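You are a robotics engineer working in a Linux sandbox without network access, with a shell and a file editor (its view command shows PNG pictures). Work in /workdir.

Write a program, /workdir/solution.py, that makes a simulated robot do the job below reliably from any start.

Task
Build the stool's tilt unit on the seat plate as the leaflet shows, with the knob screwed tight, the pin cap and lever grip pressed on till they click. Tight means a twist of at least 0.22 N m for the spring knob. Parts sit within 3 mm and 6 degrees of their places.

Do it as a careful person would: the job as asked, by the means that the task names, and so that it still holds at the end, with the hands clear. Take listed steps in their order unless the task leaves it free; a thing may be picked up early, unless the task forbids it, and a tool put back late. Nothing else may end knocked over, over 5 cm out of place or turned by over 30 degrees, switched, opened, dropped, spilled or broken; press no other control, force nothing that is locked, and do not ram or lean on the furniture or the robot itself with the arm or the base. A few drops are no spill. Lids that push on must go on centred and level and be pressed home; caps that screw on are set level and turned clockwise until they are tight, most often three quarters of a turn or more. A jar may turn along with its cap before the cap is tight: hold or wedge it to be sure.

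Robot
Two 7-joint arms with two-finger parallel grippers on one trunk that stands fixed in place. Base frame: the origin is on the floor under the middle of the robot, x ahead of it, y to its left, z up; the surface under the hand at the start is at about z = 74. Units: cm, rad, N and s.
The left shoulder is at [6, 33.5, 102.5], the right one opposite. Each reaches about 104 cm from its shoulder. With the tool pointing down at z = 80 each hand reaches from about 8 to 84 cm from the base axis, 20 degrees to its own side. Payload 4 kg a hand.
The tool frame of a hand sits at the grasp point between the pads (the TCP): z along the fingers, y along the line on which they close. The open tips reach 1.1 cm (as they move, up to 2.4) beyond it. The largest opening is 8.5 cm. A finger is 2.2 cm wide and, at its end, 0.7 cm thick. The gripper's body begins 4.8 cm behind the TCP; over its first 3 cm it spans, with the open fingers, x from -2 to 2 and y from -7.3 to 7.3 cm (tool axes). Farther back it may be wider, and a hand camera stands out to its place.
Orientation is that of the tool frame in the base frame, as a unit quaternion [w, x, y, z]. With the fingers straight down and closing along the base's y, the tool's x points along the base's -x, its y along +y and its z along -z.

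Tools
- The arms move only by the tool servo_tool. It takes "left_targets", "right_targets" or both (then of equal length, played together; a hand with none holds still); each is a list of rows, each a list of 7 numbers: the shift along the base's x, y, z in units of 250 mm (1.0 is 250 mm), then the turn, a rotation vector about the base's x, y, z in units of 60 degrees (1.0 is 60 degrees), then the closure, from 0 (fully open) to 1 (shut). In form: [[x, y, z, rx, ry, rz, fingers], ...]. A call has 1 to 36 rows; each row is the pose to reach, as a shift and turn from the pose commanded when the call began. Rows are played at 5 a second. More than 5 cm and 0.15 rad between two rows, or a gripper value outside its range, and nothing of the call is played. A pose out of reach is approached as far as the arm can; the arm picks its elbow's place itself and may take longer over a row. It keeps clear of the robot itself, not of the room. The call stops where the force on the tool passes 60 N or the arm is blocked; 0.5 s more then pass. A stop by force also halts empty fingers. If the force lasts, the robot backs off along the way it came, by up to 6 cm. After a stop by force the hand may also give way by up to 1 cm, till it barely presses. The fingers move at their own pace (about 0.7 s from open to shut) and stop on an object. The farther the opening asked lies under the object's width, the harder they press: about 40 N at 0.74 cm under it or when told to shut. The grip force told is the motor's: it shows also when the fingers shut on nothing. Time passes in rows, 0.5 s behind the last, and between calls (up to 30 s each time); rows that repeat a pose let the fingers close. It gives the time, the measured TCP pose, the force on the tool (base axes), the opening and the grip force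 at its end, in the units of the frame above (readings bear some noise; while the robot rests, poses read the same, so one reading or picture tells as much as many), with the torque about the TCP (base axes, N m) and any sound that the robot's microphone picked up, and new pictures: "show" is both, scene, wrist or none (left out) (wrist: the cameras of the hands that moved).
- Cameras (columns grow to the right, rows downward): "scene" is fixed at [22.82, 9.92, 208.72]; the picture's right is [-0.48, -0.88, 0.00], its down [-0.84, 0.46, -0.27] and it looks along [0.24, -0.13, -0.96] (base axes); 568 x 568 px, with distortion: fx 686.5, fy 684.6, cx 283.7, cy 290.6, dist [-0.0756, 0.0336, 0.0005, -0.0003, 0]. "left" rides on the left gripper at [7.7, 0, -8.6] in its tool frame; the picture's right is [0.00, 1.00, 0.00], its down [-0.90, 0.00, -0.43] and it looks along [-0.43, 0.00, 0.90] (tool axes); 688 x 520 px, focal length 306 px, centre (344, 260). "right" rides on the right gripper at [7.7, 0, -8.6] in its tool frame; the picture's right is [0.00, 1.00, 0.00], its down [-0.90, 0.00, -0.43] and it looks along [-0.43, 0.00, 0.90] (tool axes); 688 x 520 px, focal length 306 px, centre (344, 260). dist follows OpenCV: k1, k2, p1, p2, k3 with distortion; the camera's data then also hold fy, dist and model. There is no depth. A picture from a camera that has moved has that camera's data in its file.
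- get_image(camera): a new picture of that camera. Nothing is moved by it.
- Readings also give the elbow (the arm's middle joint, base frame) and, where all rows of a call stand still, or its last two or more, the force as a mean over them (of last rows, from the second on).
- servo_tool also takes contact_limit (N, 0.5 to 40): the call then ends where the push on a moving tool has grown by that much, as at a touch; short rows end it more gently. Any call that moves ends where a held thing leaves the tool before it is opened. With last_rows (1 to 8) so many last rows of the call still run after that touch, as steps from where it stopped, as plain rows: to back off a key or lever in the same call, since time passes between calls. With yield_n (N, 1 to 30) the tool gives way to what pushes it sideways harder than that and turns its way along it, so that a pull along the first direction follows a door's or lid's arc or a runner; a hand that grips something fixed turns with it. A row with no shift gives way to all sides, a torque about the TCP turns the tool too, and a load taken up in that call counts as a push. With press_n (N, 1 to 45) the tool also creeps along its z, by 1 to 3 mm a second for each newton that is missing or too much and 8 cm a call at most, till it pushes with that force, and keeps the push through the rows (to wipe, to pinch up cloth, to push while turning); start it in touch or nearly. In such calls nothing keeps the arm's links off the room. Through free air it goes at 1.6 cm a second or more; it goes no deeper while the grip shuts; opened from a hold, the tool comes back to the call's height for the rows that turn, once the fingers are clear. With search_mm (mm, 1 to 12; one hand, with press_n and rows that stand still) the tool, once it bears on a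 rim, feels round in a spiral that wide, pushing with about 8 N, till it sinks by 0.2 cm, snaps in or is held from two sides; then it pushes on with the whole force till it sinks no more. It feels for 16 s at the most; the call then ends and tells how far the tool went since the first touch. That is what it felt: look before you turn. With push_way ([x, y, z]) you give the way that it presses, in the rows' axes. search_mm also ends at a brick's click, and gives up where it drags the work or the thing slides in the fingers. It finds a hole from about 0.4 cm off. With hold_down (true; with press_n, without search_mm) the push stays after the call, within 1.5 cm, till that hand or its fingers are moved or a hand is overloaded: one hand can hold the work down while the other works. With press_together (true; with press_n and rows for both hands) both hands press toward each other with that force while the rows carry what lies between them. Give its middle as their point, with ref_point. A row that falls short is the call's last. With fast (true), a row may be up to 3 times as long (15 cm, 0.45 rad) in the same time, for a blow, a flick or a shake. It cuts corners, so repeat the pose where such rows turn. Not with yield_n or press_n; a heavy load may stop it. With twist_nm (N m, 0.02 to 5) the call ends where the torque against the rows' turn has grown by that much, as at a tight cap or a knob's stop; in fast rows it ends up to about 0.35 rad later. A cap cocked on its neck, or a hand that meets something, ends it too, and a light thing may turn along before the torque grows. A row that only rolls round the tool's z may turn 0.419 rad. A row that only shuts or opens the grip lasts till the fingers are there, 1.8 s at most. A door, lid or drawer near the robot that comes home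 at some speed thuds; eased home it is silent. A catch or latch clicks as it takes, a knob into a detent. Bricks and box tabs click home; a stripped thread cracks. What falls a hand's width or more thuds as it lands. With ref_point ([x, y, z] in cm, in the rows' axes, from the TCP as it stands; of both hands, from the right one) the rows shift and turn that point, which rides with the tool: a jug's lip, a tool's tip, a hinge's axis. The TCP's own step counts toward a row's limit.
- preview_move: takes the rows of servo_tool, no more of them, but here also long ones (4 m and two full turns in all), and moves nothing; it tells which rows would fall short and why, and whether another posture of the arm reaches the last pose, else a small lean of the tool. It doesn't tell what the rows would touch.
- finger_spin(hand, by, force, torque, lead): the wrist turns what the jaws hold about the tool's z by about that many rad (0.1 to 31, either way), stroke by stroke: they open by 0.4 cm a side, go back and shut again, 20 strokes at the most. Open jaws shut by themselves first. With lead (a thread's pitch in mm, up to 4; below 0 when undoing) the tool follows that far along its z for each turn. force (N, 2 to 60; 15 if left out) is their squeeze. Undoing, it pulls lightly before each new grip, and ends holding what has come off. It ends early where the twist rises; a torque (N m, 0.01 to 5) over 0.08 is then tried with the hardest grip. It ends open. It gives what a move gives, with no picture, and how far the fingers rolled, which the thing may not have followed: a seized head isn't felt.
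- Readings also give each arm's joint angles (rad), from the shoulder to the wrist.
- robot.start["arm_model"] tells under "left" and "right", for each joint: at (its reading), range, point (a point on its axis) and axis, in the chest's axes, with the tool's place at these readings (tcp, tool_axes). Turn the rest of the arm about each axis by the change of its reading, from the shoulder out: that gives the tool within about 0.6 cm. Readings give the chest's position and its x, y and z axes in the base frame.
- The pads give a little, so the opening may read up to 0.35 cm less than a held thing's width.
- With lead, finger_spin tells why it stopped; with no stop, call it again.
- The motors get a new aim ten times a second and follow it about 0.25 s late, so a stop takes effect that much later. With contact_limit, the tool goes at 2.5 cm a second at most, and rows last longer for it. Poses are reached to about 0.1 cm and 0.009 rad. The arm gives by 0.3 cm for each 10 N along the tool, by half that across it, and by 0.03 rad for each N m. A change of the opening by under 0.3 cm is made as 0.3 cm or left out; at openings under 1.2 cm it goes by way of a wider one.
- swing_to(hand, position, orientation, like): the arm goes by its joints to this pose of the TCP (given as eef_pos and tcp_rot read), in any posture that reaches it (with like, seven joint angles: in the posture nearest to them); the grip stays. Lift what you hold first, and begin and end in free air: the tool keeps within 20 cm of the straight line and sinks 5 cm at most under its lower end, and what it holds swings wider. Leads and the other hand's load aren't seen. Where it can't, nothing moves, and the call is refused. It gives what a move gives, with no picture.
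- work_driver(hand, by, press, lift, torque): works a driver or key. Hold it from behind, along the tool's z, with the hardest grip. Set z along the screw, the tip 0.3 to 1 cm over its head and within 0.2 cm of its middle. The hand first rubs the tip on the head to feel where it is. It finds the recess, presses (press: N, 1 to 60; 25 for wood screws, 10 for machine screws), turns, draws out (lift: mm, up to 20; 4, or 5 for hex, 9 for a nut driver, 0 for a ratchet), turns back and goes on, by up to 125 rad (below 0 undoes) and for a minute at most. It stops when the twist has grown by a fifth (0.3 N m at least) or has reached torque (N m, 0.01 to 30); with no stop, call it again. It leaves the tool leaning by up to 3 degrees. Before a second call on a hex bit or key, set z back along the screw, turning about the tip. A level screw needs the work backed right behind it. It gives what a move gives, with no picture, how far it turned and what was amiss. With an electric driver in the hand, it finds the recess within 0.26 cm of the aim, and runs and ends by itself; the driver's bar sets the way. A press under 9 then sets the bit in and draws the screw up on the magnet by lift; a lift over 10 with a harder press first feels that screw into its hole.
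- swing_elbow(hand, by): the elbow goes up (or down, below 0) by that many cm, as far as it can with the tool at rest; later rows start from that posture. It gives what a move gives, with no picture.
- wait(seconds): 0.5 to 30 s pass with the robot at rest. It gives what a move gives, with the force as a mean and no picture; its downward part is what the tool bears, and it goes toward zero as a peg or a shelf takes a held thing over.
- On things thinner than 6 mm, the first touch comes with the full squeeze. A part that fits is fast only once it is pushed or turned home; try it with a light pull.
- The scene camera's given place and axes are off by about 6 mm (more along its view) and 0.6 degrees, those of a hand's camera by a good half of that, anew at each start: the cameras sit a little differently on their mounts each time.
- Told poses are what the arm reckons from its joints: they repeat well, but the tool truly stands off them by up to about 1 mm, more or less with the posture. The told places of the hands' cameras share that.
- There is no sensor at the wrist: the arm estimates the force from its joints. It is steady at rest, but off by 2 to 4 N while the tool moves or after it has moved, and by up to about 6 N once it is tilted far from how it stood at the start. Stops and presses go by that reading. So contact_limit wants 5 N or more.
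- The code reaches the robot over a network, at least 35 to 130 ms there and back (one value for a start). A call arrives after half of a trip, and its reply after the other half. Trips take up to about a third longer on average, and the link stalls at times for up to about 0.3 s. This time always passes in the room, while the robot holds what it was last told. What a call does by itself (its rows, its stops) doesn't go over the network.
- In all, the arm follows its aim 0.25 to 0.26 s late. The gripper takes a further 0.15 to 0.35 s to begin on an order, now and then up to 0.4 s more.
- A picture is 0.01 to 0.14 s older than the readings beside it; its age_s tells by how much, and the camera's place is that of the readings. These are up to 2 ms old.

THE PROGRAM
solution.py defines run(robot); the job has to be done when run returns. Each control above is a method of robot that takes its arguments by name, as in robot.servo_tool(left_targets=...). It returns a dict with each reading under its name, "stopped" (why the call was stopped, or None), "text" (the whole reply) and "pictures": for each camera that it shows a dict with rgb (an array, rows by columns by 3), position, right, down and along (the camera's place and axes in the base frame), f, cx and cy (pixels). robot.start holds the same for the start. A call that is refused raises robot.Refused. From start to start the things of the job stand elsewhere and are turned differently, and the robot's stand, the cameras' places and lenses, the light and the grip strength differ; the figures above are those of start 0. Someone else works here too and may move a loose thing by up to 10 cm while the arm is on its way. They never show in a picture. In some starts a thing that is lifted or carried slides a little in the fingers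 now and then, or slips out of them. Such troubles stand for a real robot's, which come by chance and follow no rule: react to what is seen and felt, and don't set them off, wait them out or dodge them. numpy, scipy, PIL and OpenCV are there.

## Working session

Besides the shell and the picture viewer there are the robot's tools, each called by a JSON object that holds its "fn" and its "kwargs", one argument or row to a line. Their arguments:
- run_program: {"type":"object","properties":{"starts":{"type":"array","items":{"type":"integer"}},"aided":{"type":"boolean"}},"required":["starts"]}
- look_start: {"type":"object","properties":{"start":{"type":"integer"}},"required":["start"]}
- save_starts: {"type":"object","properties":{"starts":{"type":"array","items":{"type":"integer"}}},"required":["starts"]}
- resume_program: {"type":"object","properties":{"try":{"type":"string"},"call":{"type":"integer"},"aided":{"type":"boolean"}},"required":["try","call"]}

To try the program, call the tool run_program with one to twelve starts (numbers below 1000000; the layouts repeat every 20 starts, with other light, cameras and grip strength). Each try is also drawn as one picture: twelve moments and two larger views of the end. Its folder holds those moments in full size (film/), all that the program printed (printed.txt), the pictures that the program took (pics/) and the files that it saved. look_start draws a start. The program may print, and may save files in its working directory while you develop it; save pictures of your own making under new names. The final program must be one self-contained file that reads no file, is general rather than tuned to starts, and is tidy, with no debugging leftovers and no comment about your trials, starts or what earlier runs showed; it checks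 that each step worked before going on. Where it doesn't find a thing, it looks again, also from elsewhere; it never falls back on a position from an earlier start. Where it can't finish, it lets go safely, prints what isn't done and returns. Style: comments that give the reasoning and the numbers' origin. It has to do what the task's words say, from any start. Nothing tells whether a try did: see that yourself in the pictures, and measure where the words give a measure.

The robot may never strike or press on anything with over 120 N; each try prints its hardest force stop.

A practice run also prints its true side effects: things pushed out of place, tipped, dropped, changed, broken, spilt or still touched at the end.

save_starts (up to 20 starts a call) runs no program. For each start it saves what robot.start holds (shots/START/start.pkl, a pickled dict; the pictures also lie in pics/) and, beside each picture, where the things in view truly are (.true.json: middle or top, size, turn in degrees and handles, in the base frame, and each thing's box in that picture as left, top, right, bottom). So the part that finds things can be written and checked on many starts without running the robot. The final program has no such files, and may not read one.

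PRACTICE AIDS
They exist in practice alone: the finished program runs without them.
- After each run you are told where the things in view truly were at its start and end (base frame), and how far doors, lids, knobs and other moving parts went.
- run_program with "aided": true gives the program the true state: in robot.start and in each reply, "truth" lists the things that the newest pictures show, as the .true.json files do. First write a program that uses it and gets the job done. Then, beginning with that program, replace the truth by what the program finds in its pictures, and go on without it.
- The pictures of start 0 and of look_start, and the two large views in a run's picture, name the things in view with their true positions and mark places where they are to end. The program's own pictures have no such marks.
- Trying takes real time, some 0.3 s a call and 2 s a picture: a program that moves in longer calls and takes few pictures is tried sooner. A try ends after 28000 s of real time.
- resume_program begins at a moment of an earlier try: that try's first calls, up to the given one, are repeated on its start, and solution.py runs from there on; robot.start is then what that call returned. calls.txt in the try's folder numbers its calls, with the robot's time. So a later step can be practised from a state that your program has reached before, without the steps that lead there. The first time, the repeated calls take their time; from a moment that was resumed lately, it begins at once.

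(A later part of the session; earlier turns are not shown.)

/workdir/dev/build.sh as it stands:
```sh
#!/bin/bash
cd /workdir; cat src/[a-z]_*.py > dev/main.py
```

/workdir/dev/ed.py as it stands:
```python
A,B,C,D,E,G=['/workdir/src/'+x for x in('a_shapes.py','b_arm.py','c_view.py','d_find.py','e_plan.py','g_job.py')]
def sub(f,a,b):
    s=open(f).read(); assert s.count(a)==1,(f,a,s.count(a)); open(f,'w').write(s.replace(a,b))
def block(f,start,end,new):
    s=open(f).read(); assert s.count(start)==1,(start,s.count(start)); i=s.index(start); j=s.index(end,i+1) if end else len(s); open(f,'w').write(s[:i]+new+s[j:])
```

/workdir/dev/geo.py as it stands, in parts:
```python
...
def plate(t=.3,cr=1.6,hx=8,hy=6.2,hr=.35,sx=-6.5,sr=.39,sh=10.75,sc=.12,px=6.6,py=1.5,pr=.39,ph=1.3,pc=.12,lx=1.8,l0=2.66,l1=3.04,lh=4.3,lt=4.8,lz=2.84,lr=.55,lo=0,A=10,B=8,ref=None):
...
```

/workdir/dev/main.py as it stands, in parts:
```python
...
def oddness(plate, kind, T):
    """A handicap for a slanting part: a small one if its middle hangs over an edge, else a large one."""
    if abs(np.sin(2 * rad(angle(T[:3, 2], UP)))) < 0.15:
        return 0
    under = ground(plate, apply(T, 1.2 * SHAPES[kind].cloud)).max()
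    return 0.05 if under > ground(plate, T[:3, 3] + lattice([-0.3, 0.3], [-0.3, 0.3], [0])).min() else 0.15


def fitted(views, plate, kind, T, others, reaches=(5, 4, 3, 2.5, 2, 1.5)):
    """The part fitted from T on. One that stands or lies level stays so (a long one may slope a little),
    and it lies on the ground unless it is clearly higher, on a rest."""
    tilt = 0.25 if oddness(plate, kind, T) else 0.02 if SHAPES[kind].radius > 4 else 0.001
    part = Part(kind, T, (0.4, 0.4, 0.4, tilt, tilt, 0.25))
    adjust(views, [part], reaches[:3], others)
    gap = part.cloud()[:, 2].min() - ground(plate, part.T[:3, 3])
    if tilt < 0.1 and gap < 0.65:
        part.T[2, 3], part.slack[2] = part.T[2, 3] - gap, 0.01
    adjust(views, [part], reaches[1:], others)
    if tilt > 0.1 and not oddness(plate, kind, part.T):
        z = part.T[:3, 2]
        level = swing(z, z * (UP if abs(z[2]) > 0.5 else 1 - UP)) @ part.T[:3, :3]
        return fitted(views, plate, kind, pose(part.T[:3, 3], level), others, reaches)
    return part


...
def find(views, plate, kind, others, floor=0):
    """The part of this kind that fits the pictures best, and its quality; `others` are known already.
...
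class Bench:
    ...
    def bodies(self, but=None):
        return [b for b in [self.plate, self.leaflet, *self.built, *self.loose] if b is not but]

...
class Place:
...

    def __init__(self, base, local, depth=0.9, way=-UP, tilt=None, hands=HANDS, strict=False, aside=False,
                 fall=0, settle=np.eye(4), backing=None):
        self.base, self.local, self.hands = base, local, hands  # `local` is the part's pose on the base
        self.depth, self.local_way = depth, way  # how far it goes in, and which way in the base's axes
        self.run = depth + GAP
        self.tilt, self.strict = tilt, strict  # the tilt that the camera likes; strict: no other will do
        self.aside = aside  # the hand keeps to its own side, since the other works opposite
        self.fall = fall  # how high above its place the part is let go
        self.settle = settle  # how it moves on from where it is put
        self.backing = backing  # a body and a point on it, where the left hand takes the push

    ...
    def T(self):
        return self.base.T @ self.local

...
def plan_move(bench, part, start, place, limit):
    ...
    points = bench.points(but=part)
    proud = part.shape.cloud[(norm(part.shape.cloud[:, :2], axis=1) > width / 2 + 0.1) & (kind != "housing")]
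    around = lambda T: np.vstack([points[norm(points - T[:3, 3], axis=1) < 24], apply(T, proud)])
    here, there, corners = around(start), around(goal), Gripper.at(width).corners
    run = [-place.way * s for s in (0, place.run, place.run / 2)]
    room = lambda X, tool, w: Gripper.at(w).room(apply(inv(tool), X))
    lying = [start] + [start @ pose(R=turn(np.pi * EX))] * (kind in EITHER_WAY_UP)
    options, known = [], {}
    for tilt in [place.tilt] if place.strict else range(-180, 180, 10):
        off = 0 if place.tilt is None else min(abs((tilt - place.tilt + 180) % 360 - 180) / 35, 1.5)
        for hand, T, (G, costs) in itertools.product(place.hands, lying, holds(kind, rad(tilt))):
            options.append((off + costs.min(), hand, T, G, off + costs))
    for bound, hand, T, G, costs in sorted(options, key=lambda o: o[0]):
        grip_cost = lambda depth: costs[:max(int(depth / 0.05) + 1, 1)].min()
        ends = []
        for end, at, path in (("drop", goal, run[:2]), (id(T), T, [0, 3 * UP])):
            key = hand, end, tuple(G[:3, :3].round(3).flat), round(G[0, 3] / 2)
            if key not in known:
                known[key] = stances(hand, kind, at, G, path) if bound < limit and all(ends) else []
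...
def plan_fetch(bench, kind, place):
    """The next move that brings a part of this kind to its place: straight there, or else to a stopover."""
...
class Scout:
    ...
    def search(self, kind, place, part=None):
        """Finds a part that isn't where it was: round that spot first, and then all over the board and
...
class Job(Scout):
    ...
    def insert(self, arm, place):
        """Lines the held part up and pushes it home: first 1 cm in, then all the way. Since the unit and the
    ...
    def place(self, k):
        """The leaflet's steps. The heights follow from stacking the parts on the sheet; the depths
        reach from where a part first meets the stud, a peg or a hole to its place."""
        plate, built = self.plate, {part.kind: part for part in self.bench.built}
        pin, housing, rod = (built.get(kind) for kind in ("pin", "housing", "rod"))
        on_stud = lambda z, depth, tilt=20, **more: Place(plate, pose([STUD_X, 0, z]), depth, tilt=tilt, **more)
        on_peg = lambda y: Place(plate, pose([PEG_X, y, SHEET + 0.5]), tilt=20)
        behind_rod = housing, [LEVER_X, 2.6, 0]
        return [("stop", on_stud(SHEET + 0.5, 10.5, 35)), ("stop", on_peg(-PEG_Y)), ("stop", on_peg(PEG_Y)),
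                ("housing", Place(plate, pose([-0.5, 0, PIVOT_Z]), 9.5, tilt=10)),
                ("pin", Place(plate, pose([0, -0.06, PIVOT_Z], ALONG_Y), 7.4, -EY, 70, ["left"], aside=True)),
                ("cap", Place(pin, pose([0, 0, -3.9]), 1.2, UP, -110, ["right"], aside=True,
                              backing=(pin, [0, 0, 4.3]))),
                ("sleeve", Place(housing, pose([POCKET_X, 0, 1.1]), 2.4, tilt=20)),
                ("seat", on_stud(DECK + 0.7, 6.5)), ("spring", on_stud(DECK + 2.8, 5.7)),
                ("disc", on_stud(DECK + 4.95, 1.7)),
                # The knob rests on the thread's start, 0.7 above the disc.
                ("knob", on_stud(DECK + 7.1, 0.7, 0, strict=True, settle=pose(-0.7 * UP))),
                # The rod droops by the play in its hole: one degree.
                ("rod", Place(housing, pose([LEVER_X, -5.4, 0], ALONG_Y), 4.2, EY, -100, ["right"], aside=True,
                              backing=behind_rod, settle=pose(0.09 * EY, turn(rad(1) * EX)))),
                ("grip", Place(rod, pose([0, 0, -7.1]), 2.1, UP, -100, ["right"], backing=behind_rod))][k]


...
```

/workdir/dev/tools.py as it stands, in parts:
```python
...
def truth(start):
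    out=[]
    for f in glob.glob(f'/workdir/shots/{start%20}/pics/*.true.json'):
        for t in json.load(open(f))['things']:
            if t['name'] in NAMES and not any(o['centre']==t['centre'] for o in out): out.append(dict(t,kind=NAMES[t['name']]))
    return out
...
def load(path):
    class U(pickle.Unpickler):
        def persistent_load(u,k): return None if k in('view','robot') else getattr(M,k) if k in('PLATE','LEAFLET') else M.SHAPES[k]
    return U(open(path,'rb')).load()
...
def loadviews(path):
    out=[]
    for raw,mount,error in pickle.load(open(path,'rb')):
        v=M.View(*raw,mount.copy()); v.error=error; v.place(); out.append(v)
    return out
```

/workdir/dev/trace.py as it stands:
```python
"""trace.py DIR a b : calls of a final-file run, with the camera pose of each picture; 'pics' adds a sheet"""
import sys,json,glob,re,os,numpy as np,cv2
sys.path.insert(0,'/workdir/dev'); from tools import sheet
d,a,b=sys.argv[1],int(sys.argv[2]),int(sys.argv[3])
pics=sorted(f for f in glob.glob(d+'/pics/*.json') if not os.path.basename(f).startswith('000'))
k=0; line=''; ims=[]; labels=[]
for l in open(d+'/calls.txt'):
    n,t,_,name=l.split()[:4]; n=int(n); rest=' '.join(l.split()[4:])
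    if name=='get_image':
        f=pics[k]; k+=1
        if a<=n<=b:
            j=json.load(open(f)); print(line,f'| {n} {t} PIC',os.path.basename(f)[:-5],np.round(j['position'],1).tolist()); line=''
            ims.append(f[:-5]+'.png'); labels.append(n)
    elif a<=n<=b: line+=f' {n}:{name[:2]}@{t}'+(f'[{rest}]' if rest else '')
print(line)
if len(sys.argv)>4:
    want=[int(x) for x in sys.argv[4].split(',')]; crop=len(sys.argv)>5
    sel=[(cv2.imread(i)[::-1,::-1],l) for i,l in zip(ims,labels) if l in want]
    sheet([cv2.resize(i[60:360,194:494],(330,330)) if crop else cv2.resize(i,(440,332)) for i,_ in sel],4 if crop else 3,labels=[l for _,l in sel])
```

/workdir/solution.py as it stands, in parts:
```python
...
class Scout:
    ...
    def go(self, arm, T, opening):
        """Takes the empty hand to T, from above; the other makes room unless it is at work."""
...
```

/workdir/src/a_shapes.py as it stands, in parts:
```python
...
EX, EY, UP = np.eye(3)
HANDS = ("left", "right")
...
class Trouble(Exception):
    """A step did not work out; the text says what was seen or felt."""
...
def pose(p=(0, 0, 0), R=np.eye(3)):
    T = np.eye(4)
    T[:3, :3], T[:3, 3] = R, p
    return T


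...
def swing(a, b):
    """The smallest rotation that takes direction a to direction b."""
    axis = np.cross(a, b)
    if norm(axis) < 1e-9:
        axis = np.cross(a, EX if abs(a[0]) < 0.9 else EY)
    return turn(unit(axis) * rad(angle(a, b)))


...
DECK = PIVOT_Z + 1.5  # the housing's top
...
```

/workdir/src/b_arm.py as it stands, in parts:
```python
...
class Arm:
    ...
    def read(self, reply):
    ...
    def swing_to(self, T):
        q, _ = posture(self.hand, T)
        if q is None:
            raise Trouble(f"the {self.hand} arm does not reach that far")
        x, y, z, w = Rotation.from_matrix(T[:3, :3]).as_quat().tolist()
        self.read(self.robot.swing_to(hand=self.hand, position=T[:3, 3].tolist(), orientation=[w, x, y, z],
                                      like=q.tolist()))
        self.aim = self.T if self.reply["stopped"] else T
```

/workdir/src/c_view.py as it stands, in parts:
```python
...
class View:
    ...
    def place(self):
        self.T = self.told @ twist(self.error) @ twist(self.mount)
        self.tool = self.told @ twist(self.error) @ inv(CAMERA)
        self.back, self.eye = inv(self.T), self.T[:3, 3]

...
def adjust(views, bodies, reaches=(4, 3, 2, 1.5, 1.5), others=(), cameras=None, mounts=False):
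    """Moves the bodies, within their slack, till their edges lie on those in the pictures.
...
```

```bash
cd /workdir && python dev/trace.py runs/029_start5008 175 290 | cut -c1-260
```

```text
 | 175 362.8 PIC 204_left [68.2, 23.7, 88.5]
 176:se@365.1 177:sw@378.2 178:sw@391.1 179:se@392.9 | 180 392.9 PIC 210_right [59.5, -32.1, 89.0]
 181:se@394.0 182:se@395.7 183:se@397.5 184:se@398.7 185:se@403.0 186:se@404.2 187:sw@405.9 188:se@410.0 189:se@411.2 190:se@413.0 191:se@414.7 192:se@415.9 193:sw@429.5 194:se@430.4 195:sw@435.8 196:se@436.9 | 197 436.9 PIC 230_left [56.5, 7.0, 100.8]
 198:se@438.1 199:sw@438.8 200:se@440.0 | 201 440.2 PIC 234_left [56.5, 6.9, 100.8]
 202:se@441.4 203:sw@442.5 204:se@443.9 | 205 443.9 PIC 238_left [57.8, -0.4, 96.3]
 206:se@444.9 207:sw@458.5 208:se@459.9 | 209 459.9 PIC 243_left [69.2, 9.3, 96.6]
 210:se@461.2 211:sw@468.9 212:se@470.3 | 213 470.4 PIC 247_left [71.8, -8.5, 97.9]
 214:se@475.0 215:sw@481.9 216:sw@495.5 217:se@497.2 | 218 497.3 PIC 253_right [70.2, -12.0, 88.1]
 219:se@498.4 220:se@500.2 221:se@501.9 222:se@503.1 223:se@505.2 224:sw@518.0 225:se@519.8 226:se@521.5 227:se@523.1 | 228 523.1 PIC 264_right [68.2, -12.8, 86.1]
 229:se@525.5 | 230 525.6 PIC 266_right [68.1, -10.9, 84.9]
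 231:se@527.0 232:se@529.1 | 233 529.2 PIC 269_right [68.3, -9.2, 84.8]
 234:se@531.7 235:se@533.6 | 236 533.7 PIC 272_right [68.2, -10.3, 88.5]
 237:se@535.1 238:sw@536.3 239:se@538.0 240:se@539.8 241:se@541.3 242:se@543.9 243:se@546.5 244:se@549.0 245:se@551.5 246:se@554.1 247:se@555.3 248:se@556.6 249:se@557.8 250:se@559.1 251:sw@572.5 252:sw@585.2 253:se@586.4 | 254 586.4 PIC 292_left [56.5, 6.8, 1
 255:se@588.2 256:sw@595.1 257:se@596.7 | 258 596.8 PIC 296_left [68.9, -11.3, 94.6]
 259:se@597.8 260:se@599.8 261:se@601.5 262:se@602.7 263:se@606.7 | 264 606.7 PIC 302_left [75.4, 1.6, 96.7]
 265:se@609.1 | 266 609.1 PIC 304_left [75.3, 1.6, 94.7]
 267:se@610.7 268:se@613.7 | 269 613.7 PIC 307_left [75.3, 1.6, 91.6]
 270:se@615.9 271:se@617.9 | 272 618.0 PIC 311_left [74.9, 2.2, 95.3]
 273:se@619.3 274:sw@625.5 275:se@626.9 | 276 626.9 PIC 315_left [46.8, -19.6, 94.9]
 277:se@627.9 278:sw@641.6 279:se@643.1 | 280 643.2 PIC 319_left [60.6, -14.1, 95.8]
 281:se@644.2 282:sw@652.8 283:se@654.4 | 284 654.4 PIC 324_left [53.5, -31.8, 98.0]
 285:se@658.4 286:sw@664.4 287:sw@677.9 288:se@679.7 | 289 679.7 PIC 329_right [57.1, -34.6, 89.9]
 290:se@680.8
```

```bash
cd /workdir && python dev/trace.py runs/029_start5008 290 400 | cut -c1-260; sed -n '/refus/p' runs/029_start5008/calls.txt
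```

```text
 290:se@680.8 291:se@682.5 292:se@684.1 293:se@685.2 294:se@689.5 295:se@693.6 296:se@694.6 | 297 694.6 PIC 338_right [63.1, 11.0, 101.7]
 298:se@697.4 | 299 697.4 PIC 340_right [63.1, 11.2, 99.6]
 300:se@699.2 301:se@701.5 | 302 701.5 PIC 343_right [63.2, 11.2, 97.8]
 303:se@703.4 304:se@707.4 | 305 707.5 PIC 346_right [63.2, 11.3, 92.7]
 306:se@709.4 307:se@711.1 | 308 711.2 PIC 349_right [62.9, 10.1, 96.5]
 309:se@712.9 310:sw@718.4 311:se@720.1 | 312 720.1 PIC 353_right [65.0, -15.8, 94.7]
 313:se@721.2 314:se@723.0 315:se@724.8 316:se@725.9 317:se@730.1 318:se@732.5 | 319 732.5 PIC 361_right [63.9, 10.1, 103.6]
 320:se@735.2 | 321 735.2 PIC 363_right [63.6, 10.0, 101.5]
 322:se@737.0 323:se@739.2 | 324 739.2 PIC 366_right [63.7, 10.0, 99.6]
 325:se@741.0 326:se@744.8 | 327 744.8 PIC 369_right [63.7, 9.9, 95.4]
 328:se@747.2 329:se@749.1 | 330 749.2 PIC 372_right [63.0, 8.7, 98.7]
 331:se@750.8 332:sw@754.3 333:se@756.1 | 334 756.2 PIC 376_right [83.8, -9.0, 93.0]
 335:se@757.2 336:se@759.0 337:se@760.8 338:se@761.9 339:se@766.1 340:se@768.5 | 341 768.5 PIC 384_right [62.9, 10.3, 100.7]
 342:se@771.1 | 343 771.2 PIC 386_right [62.8, 10.4, 98.7]
 344:se@773.0 345:se@775.5 | 346 775.6 PIC 389_right [62.9, 10.3, 96.5]
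 347:se@778.4 348:se@780.1 | 349 780.2 PIC 392_right [62.5, 8.9, 99.9]
 350:se@782.2 351:sw@785.8 352:se@787.6 | 353 787.6 PIC 396_right [88.7, -22.2, 93.1]
 354:se@788.7 355:se@790.5 356:se@792.2 357:se@793.4 358:se@797.8 359:se@801.9 360:se@806.1 361:se@808.0 362:se@809.6 363:se@811.5 364:se@812.9 365:sw@818.4 366:se@819.7 | 367 819.8 PIC 411_right [43.4, 15.9, 96.4]
 368:se@820.7 369:sw@834.4 370:se@835.8 | 371 835.8 PIC 415_right [57.5, 10.6, 96.7]
 372:se@836.8 373:sw@845.4 374:se@846.8 | 375 846.8 PIC 419_right [50.4, 28.2, 97.7]
 376:se@851.4 377:sw@857.3 378:sw@861.9 379:se@863.6 | 380 863.7 PIC 425_left [51.6, 12.3, 90.7]
 381:se@864.8 382:se@866.7 383:se@868.5 384:se@869.6 385:se@873.8 386:se@875.2 387:sw@888.1 388:se@890.0 389:se@892.2 390:se@894.4 | 391 894.4 PIC 436_left [59.8, -0.7, 99.2]
 392:se@896.8 | 393 896.9 PIC 439_left [59.9, -0.7, 97.2]
 394:se@898.3 395:se@900.3 | 396 900.3 PIC 442_left [60.0, -0.6, 95.9]
 397:fi@968.0 398:fi@1030.5 399:fi@1101.5 400:se@1103.2
```

```bash
cd /workdir && cat > t41.py <<'EOF'
import re,glob,numpy as np
rows=[]
for d in sorted(glob.glob('runs/02[5-8]_start*')):
    try: L=open(d+'/notes.txt').read().splitlines()
    except FileNotFoundError: continue
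    k=None; cur=None
    for l in L:
        m=re.search(r'== STEP (\d+)',l)
        if m:
            if cur: rows.append(cur); cur=None
            k=int(m.group(1))
        m=re.search(r'plan stop (\w+) ([\d.]+) \[([^\]]*)\] \[([^\]]*)\] (.*)',l)
        if m and k is not None and k<3:
            p=np.array(m.group(3).replace(',',' ').split(),float); z=np.array(m.group(4).replace(',',' ').split(),float)
            if 'True' in m.group(5): cur=dict(d=d[5:],k=k,hand=m.group(1),cost=float(m.group(2)),p=p,tilt=round(np.degrees(np.arctan2(z[0],-z[2]))),ins=0,trouble='')
        if cur and re.search(r'\] in ',l): cur['ins']+=1
        if cur and 'TROUBLE' in l: cur['trouble']=l.split('TROUBLE')[1][:32]
    if cur: rows.append(cur)
import collections
for peg in (0,1):
    by=collections.defaultdict(list)
    for r in rows:
        if (r['k']>0)==peg and 'slipped' not in r['trouble']: by[r['tilt']].append(r)
    for t in sorted(by):
        R=by[t]; base=1 if peg else 2
        print('peg' if peg else 'stud',t,'n',len(R),'extra pushes',sum(r['ins']>base for r in R),'trouble',sum(bool(r['trouble']) for r in R),[ (r['d'],r['k'],r['ins'],r['trouble'][9:],r['p'].round(2).tolist()) for r in R if r['ins']>base or r['trouble']])
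        print('    x', np.round([r['p'][0] for r in R],1).tolist())
EOF
python t41.py
```

```text
stud 30 n 27 extra pushes 2 trouble 0 [('027_start48', 0, 3, '', [-0.85, 0.0, 2.12]), ('027_start53', 0, 6, '', [-0.85, 0.0, 2.12])]
    x [-0.8, -0.8, -0.8, -0.8, -0.8, -0.8, -0.8, -0.8, -0.8, -0.8, -0.8, -0.8, -0.8, -0.8, -0.8, -0.8, -0.8, -0.8, -0.8, -0.8, -0.8, -0.8, -0.8, -0.8, -0.8, -0.8, -0.8]
peg 0 n 3 extra pushes 1 trouble 2 [('028_start57', 2, 7, ' does not go in [[], []', [0.0, 0.0, 2.03]), ('028_start59', 1, 1, ' does not sit in its pl', [0.0, 0.0, 2.03])]
    x [0.0, 0.0, 0.0]
peg 10 n 35 extra pushes 3 trouble 0 [('027_start43', 1, 2, '', [-0.38, 0.0, 2.17]), ('028_start52', 1, 2, '', [-0.38, 0.0, 2.17]), ('028_start73', 1, 5, '', [-0.38, 0.0, 2.17])]
    x [-0.4, -0.4, -0.4, -0.4, -0.4, -0.4, -0.4, -0.4, -0.4, 0.0, -0.4, 0.0, -0.4, -0.4, 0.4, -0.4, 0.0, -0.4, -0.4, 0.4, -0.4, -0.4, -0.4, -0.4, -0.4, -0.4, 0.0, -0.4, -0.4, -0.4, -0.4, -0.4, -0.4, -0.4, 0.4]
peg 20 n 18 extra pushes 0 trouble 1 [('028_start76', 2, 0, "ers can't get at the st", [-0.8, 0.0, 2.4])]
    x [-0.4, -0.4, -0.4, -0.4, -0.4, -0.4, -0.4, -0.4, -0.4, -0.4, -0.4, -0.4, -0.4, -0.4, -0.4, -0.4, -0.8, -0.4]
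peg 40 n 1 extra pushes 0 trouble 0 []
    x [-0.4]
```

```bash
cd /workdir && for d in runs/02[3-8]_start*; do [ -f $d/notes.txt ] && grep -B2 -A6 "TROUBLE.*slipped" $d/notes.txt | grep -E "TROUBLE|search|carried|grip |sight" | sed -E 's/\[\[.*//' | cut -c1-120 | sed "s|^|${d:5} |"; done | head -70; cat dev/rec.py
```

```text
026_start42 [75 257s] grip 1.93 1.98 2.7 [ 0.8 -0.1 -1.5] 
026_start42 [77 264s] TROUBLE the stop slipped out of the fingers 
026_start42 [95 290s] search stop 0.5 [-14.23  12.54  -2.4 ] [-0. -0.  1.] 
026_start42 [102 308s] grip 1.75 1.98 0.2 [ 0.2 -1.3  0. ] 
026_start42 [116 332s] search stop 0.73 [-0.08 -0.09 -0.34] [-0. -0.  1.] 
026_start45 [50 182s] grip 1.92 1.98 2.3 [-1.9  0.9  0.1] 
026_start45 [51 185s] TROUBLE the stop slipped out of the fingers 
026_start45 [69 215s] search stop 0.82 [ 0.04 -0.08 -1.49] [-0. -0.  1.] 
026_start45 [76 237s] grip 1.82 1.98 3.6 [-2.4 -0.2  1.5] 
026_start45 [80 254s] carried [-0.05  0.05 -0.03] 0.16 [ 1.04  0.61  0.56  1.71 -0.02  0.46 -0.62] 
026_start45 [138 394s] grip 5.18 5.2 39.8 [ 1.6 -0.1  0.6] 
026_start45 [140 400s] TROUBLE the housing slipped out of the fingers 
026_start45 [158 436s] search housing 0.79 [-0.18  2.93 -5.07] [0. 0. 1.] 
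026_start45 [165 452s] grip 5.18 5.2 37.4 [-0.5  0.8  1.9] 
026_start45 [168 464s] carried [-0.02  0.07  0.06] 0.13 [ 0.34  0.94 -0.39  0.85  0.42  1.26 -0.65] 
027_start46 [350 1111s] grip 4.59 4.55 41.3 [-1.2  0.5  1.1] 
027_start46 [352 1115s] TROUBLE the knob slipped out of the fingers 
027_start46 [370 1167s] search knob 0.55 [-1.82  2.   -5.55] [0. 0. 1.] 
027_start46 [377 1180s] grip 4.48 4.55 37.6 [-1.5 -0.3  2.7] 
027_start46 [380 1190s] carried [ 0.03 -0.    0.02] 0.11 [ 0.35  0.86 -0.01  0.97  0.01  1.31 -1.21] 
027_start47 [125 457s] grip 5.21 5.2 36.1 [-0.2 -0.5  1.5] 
027_start47 [127 462s] TROUBLE the housing slipped out of the fingers 
027_start47 [145 492s] search housing 0.84 [-0.75  3.   -4.12] [0. 0. 1.] 
027_start47 [152 510s] grip 5.21 5.2 36.0 [-0.6  1.6  3.4] 
027_start47 [155 519s] carried [-0.06  0.    0.01] 0.26 [ 0.35  1.07 -0.64  0.61  0.56  1.56  2.43] 
027_start47 [238 780s] grip 3.39 3.4 34.2 [-1.7  0.1  0.4] 
027_start47 [240 784s] TROUBLE the sleeve slipped out of the fingers 
027_start47 [258 818s] search sleeve 0.62 [-1.81  0.62 -2.49] [-0. -0.  1.] 
027_start47 [265 834s] grip 3.36 3.4 33.8 [-1.   0.2 -0.7] 
027_start47 [269 848s] carried [ 0.   -0.03 -0.03] 0.18 [ 0.28  1.18 -0.76  0.6   0.72  1.33 -0.17] 
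027_start49 [373 1180s] grip 4.6 4.55 41.3 [-2.3 -0.2 -1.4] 
027_start49 [374 1182s] TROUBLE the knob slipped out of the fingers 
027_start49 [392 1222s] search knob 0.52 [-0.02 -0.09 -1.57] [ 0. -0.  1.] 
027_start49 [399 1234s] grip 4.6 4.55 37.5 [-1.9 -0.8 -1. ] 
027_start49 [402 1244s] carried [ 0.02  0.05 -0.04] 0.19 [ 0.2   0.91 -0.72  1.09  0.56  1.33  0.68] 
028_start64 [340 1225s] grip 4.57 4.55 33.1 [-0.6 -0.4 -0.2] 
028_start64 [342 1231s] TROUBLE the knob slipped out of the fingers 
028_start64 [360 1278s] search knob 0.56 [ 1.35 -2.31 -5.66] [ 0. -0.  1.] 
028_start64 [367 1297s] grip 4.57 4.55 34.7 [ 0.  -1.   1.3] 
"""recording wrapper for development"""
import pickle, numpy as np, time
np.set_printoptions(suppress=True,linewidth=200,precision=3)
class Rec:
    def __init__(s,robot,n0=0):
        s.r=robot; s.start=robot.start; s.Refused=robot.Refused; s.n=n0; s.truth=robot.start.get('truth'); s.log=open('log.txt','w')
    def __getattr__(s,k):
        if k.startswith('__'): raise AttributeError(k)
        f=getattr(s.r,k)
        def g(**kw):
            try: r=f(**kw)
            except s.Refused as e: s.log.write(f'-- REFUSED {k} {e}\n'); raise
            s.n+=1
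            if r.get('truth'): s.truth=r['truth']
            short={a:(f'{len(b)} rows to {np.round(np.array(b[-1])*[25,25,25,60,60,60,1],2).tolist()}' if 'targets' in a else b) for a,b in kw.items()}
            s.log.write(f"## {s.n} {k} {short} stopped={r.get('stopped')}\n{r['text']}\n"); s.log.flush()
            return r
        return g
def hook(M):
    init=M.View.__init__
    def new(s,picture,hand,width,mount):
        init(s,picture,hand,width,mount); s.raw=({k:v for k,v in picture.items()},hand,width)
    M.View.__init__=new

import os, json, cv2
class Dev:
    """notes with overlays, state dumps for resuming"""
    def __init__(s,M,robot,n0=0):
        s.M=M; s.rec=Rec(robot,n0); s.k=0; s.out=open('notes.txt','w'); hook(M); M.note=s.note; s.t0=time.time()
    def note(s,*a,view=None,bodies=None,views=None,job=None,**k):
        import tools
        if job: s.save(job,f'_step{a[1]}')
        if views is not None:
            pickle.dump([(v.raw,v.mount,v.error) for v in views],open(f'vs{s.rec.n:03d}.pkl','wb'))
            if bodies: cv2.imwrite(f'o{s.rec.n:03d}_{a[0]}.jpg',np.hstack([tools.overlay(v,bodies,half=max(50,2*bodies[0].shape.radius*14),size=300) for v in views[:3]]))
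        f=lambda x: round(float(x),2) if isinstance(x,(float,np.floating)) else tuple(f(y) for y in x) if isinstance(x,tuple) else x.round(2) if isinstance(x,np.ndarray) else x
        tag=''
        if view is not None:
            s.k+=1; tag=f'<o{s.rec.n:03d}>'
            cv2.imwrite(f'o{s.rec.n:03d}_{a[0]}.jpg',tools.overlay(view,bodies,half=max(60,min(250,1.7*bodies[0].shape.radius*view.f[0]/max(s.M.apply(view.back,bodies[0].T[:3,3])[2],3))),size=400))
            pickle.dump((view.raw,view.mount,view.error,[(getattr(b,'kind','plate'),b.T) for b in bodies]),open(f'v{s.rec.n:03d}.pkl','wb'))
        print(f'[{s.rec.n} {time.time()-s.t0:.0f}s]',*[f(x) for x in a],tag,flush=True,file=s.out)
    def save(s,job,name=''):
        M=s.M; names={id(v):k for k,v in M.SHAPES.items()}; names[id(M.PLATE)]='PLATE'; names[id(M.LEAFLET)]='LEAFLET'
        class P(pickle.Pickler):
            def persistent_id(p,o):
                if o is s.rec: return 'robot'
                if isinstance(o,M.Shape): return names[id(o)]
                if isinstance(o,M.View): return 'view'
        for a in job.arms.values(): a.reply={k:v for k,v in a.reply.items() if k!='pictures'}
        P(open(f'state{s.rec.n:03d}{name}.pkl','wb')).dump(job)
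    def load(s,path):
        M=s.M
        class U(pickle.Unpickler):
            def persistent_load(u,k): return s.rec if k=='robot' else None if k=='view' else getattr(M,k) if k in('PLATE','LEAFLET') else M.SHAPES[k]
        return U(open(path,'rb')).load()
```

```bash
cd /workdir && cat > /tmp/e1.py <<'EOF'
import sys; sys.path.insert(0,'/workdir/dev')
from ed import *
sub(B,'''        self.aim = self.T if self.reply["stopped"] else T''','''        self.aim = self.T if self.reply["stopped"] else T
        if self.reply["stopped"]:
            raise Trouble(f"the {self.hand} arm was stopped on its way")''')
sub(D,'''    """The part fitted from T on. One that stands or lies level stays so (a long one may slope a little),
    and it lies on the ground unless it is clearly higher, on a rest."""
''','''    """The part fitted from T on. One that stands or lies level stays so, though a long one may slope a little
    over an edge. It lies on the ground unless it is clearly higher, on a rest, which is level."""
''')
sub(D,'''        part.T[2, 3], part.slack[2] = part.T[2, 3] - gap, 0.01
    adjust(views, [part], reaches[1:], others)
    if tilt > 0.1 and not oddness(plate, kind, part.T):
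        z = part.T[:3, 2]
        level = swing(z, z * (UP if abs(z[2]) > 0.5 else 1 - UP)) @ part.T[:3, :3]
        return fitted(views, plate, kind, pose(part.T[:3, 3], level), others, reaches)
    return part
''','''        part.T[2, 3], part.slack[2] = part.T[2, 3] - gap, 0.01
    elif tilt < 0.1:
        part.T, part.slack[3:5] = levelled(part.T), 0.001
    adjust(views, [part], reaches[1:], others)
    if tilt > 0.1 and not oddness(plate, kind, part.T):
        return fitted(views, plate, kind, levelled(part.T), others, reaches)
    return part
''')
sub(D,'''def fitted(views''','''def levelled(T):
    """The pose with its z set upright or level, whichever is nearer."""
    z = T[:3, 2]
    return pose(T[:3, 3], swing(z, z * (UP if abs(z[2]) > 0.5 else 1 - UP)) @ T[:3, :3])


def fitted(views''')
sub(E,'''tilt=None, hands=HANDS, strict=False, aside=False,''','''tilt=None, hands=HANDS, leeway=35, aside=False,''')
sub(E,'''        self.tilt, self.strict = tilt, strict  # the tilt that the camera likes; strict: no other will do
''','''        self.tilt, self.leeway = tilt, leeway  # the best tilt, and how far off costs 1; with 0 no other will do
''')
sub(E,'''    for tilt in [place.tilt] if place.strict else range(-180, 180, 10):
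        off = 0 if place.tilt is None else min(abs((tilt - place.tilt + 180) % 360 - 180) / 35, 1.5)
''','''    for tilt in range(-180, 180, 10) if place.leeway else [place.tilt]:
        off = 0 if place.tilt in (None, tilt) else min(abs((tilt - place.tilt + 180) % 360 - 180) / place.leeway, 1.5)
''')
sub(G,'''on_stud(DECK + 7.1, 0.7, 0, strict=True, settle''','''on_stud(DECK + 7.1, 0.7, 0, leeway=0, settle''')
sub(G,'''SHEET + 0.5]), tilt=20)
''','''SHEET + 0.5]), tilt=20, leeway=10)
''')
EOF
python /tmp/e1.py && bash dev/build.sh && grep -n "strict" src/*; cat t38.py
```

```text
import sys,importlib.util,glob,time
spec=importlib.util.spec_from_file_location('main',sys.argv[1]); M=importlib.util.module_from_spec(spec); sys.modules['main']=M; spec.loader.exec_module(M)
sys.path.insert(0,'dev')
from tools import *
for d in ('runs/028_start76','runs/028_start63'):
    job=load(glob.glob(d+'/state*_step0.pkl')[0]); views=loadviews(d+'/vs043.pkl')
    print(M.find_plate(views[:1],75.3)[:3,3])
    for kind in ('knob','rod','stop','housing'):
        p,s=M.find(views,job.plate,kind,[b for b in job.bench.bodies() if getattr(b,'kind','')!=kind]); print(kind,p.T[:3,3],p.T[:3,2],round(s,3))
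    for k in (2,3,10,11):
        job=load(glob.glob(d+f'/state*_step{k}.pkl')[0]); kind,place=job.place(k); p=M.plan_fetch(job.bench,kind,place); print(k,p and (round(p.cost,3),p.hand,p.drop[:3,3]))
    print(M.plan_touch(job.bench,'left',M.apply(job.plate.T,[5,6,0.4]),-M.UP,40)[:3,3])
```

```bash
cd /workdir && cat > t42.py <<'EOF'
import sys; sys.path.insert(0,'dev')
from tools import *
from main import *
import glob,re
for d in sorted(glob.glob('runs/028_start*'))[int(sys.argv[1])::2]:
    job=load(glob.glob(d+'/state*_step0.pkl')[0]); f=sorted(glob.glob(d+'/vs0*.pkl'))[0]; views=loadviews(f)
    tr={t['kind']:t for t in truth(int(d[-2:]))}; out=d[-2:]
    for k in('rod','pin'):
        old=[p for p in job.bench.loose if p.kind==k][0]
        p,s=find(views,job.plate,k,job.bench.bodies(but=old))
        out+=f" | {k} slope {np.degrees(old.T[2,2]):5.2f}->{np.degrees(p.T[2,2]):5.2f} z {old.T[2,3]-job.plate.T[2,3]:.2f}->{p.T[2,3]-job.plate.T[2,3]:.2f} q {s:.2f} truez {tr[k]['centre'][2]-74.9:.2f}"
    for k in (1,2):
        job=load(glob.glob(d+f'/state*_step{k}.pkl')[0]); kind,place=job.place(k); p=plan_fetch(job.bench,kind,place)
        out+=f" | {k}: "+(f"{p.cost:.1f} tilt {np.degrees(np.arctan2(p.in_hand[0,2],-p.in_hand[2,2])):.0f} {p.place is place}" if p else 'None')
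    print(out,flush=True)
EOF
(python t42.py 0 > /tmp/a0 2>&1 &); python t42.py 1 > /tmp/a1 2>&1; sleep 20; cat /tmp/a0 /tmp/a1
```

```text
41 | rod slope  1.11-> 0.02 z 1.98->1.99 q 0.57 truez 1.90 | pin slope  0.33-> 0.01 z 2.02->2.03 q 0.60 truez 1.90 | 1: 1.3 tilt 20 True | 2: 1.4 tilt 20 True
52 | rod slope  0.70-> 0.01 z 1.95->1.95 q 0.63 truez 1.90 | pin slope  0.24-> 0.00 z 1.93->1.93 q 0.76 truez 1.90 | 1: 1.3 tilt 20 True | 2: 1.5 tilt 20 True
59 | rod slope  0.70-> 0.03 z 1.94->1.95 q 0.63 truez 1.90 | pin slope  0.86-> 0.01 z 1.96->1.98 q 0.69 truez 1.90 | 1: 1.3 tilt 20 True | 2: 1.3 tilt 20 True
64 | rod slope  0.57-> 0.01 z 1.95->1.96 q 0.64 truez 1.90 | pin slope  0.45-> 0.01 z 2.02->2.02 q 0.71 truez 1.90 | 1: 1.3 tilt 20 True | 2: 3.3 tilt 60 False
71 | rod slope  0.60-> 0.02 z 1.93->1.94 q 0.60 truez 1.90 | pin slope  0.08-> 0.00 z 1.97->1.97 q 0.70 truez 1.90 | 1: 1.3 tilt 20 True | 2: 2.1 tilt 20 True
76 | rod slope  0.59-> 0.01 z 2.01->2.03 q 0.44 truez 1.90 | pin slope  0.58-> 0.01 z 1.96->1.95 q 0.74 truez 1.90 | 1: 1.3 tilt 20 True | 2: 1.9 tilt 20 True
50 | rod slope  0.57-> 0.01 z 1.96->1.96 q 0.58 truez 1.90 | pin slope -0.22->-0.00 z 2.04->2.06 q 0.64 truez 1.90 | 1: 1.3 tilt 20 True | 2: 1.5 tilt 20 True
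57 | rod slope  0.86-> 0.02 z 1.95->1.93 q 0.65 truez 1.90 | pin slope -0.20-> 0.00 z 2.02->2.03 q 0.62 truez 1.90 | 1: 1.3 tilt 20 True | 2: 1.3 tilt 20 True
63 | rod slope  1.01-> 0.03 z 1.98->1.99 q 0.60 truez 1.90 | pin slope  0.34-> 0.00 z 2.00->2.01 q 0.70 truez 1.90 | 1: 1.3 tilt 20 True | 2: 2.5 tilt 60 False
67 | rod slope  0.55-> 0.02 z 1.97->1.97 q 0.62 truez 1.90 | pin slope -0.32->-0.00 z 1.96->1.97 q 0.68 truez 1.90 | 1: 1.3 tilt 20 True | 2: 1.3 tilt 20 True
73 | rod slope  1.70-> 0.01 z 1.94->2.01 q 0.59 truez 1.90 | pin slope -0.12-> 0.00 z 1.98->1.99 q 0.68 truez 1.90 | 1: 1.3 tilt 20 True | 2: 1.3 tilt 20 True
78 | rod slope  0.64-> 0.02 z 1.94->1.95 q 0.61 truez 1.90 | pin slope  0.15-> 0.00 z 1.96->1.96 q 0.71 truez 1.90 | 1: 1.3 tilt 20 True | 2: 2.1 tilt 20 True
```

```bash
cd /workdir && cat > dev/stub.py <<'EOF'
import sys; sys.path.insert(0,'/workdir/dev'); import full
def run(robot): full.go(robot)
EOF
cp dev/stub.py solution.py && df -h /workdir | tail -1
```

```text
/dev/vda        252G  7.3G   74G   9% /
```

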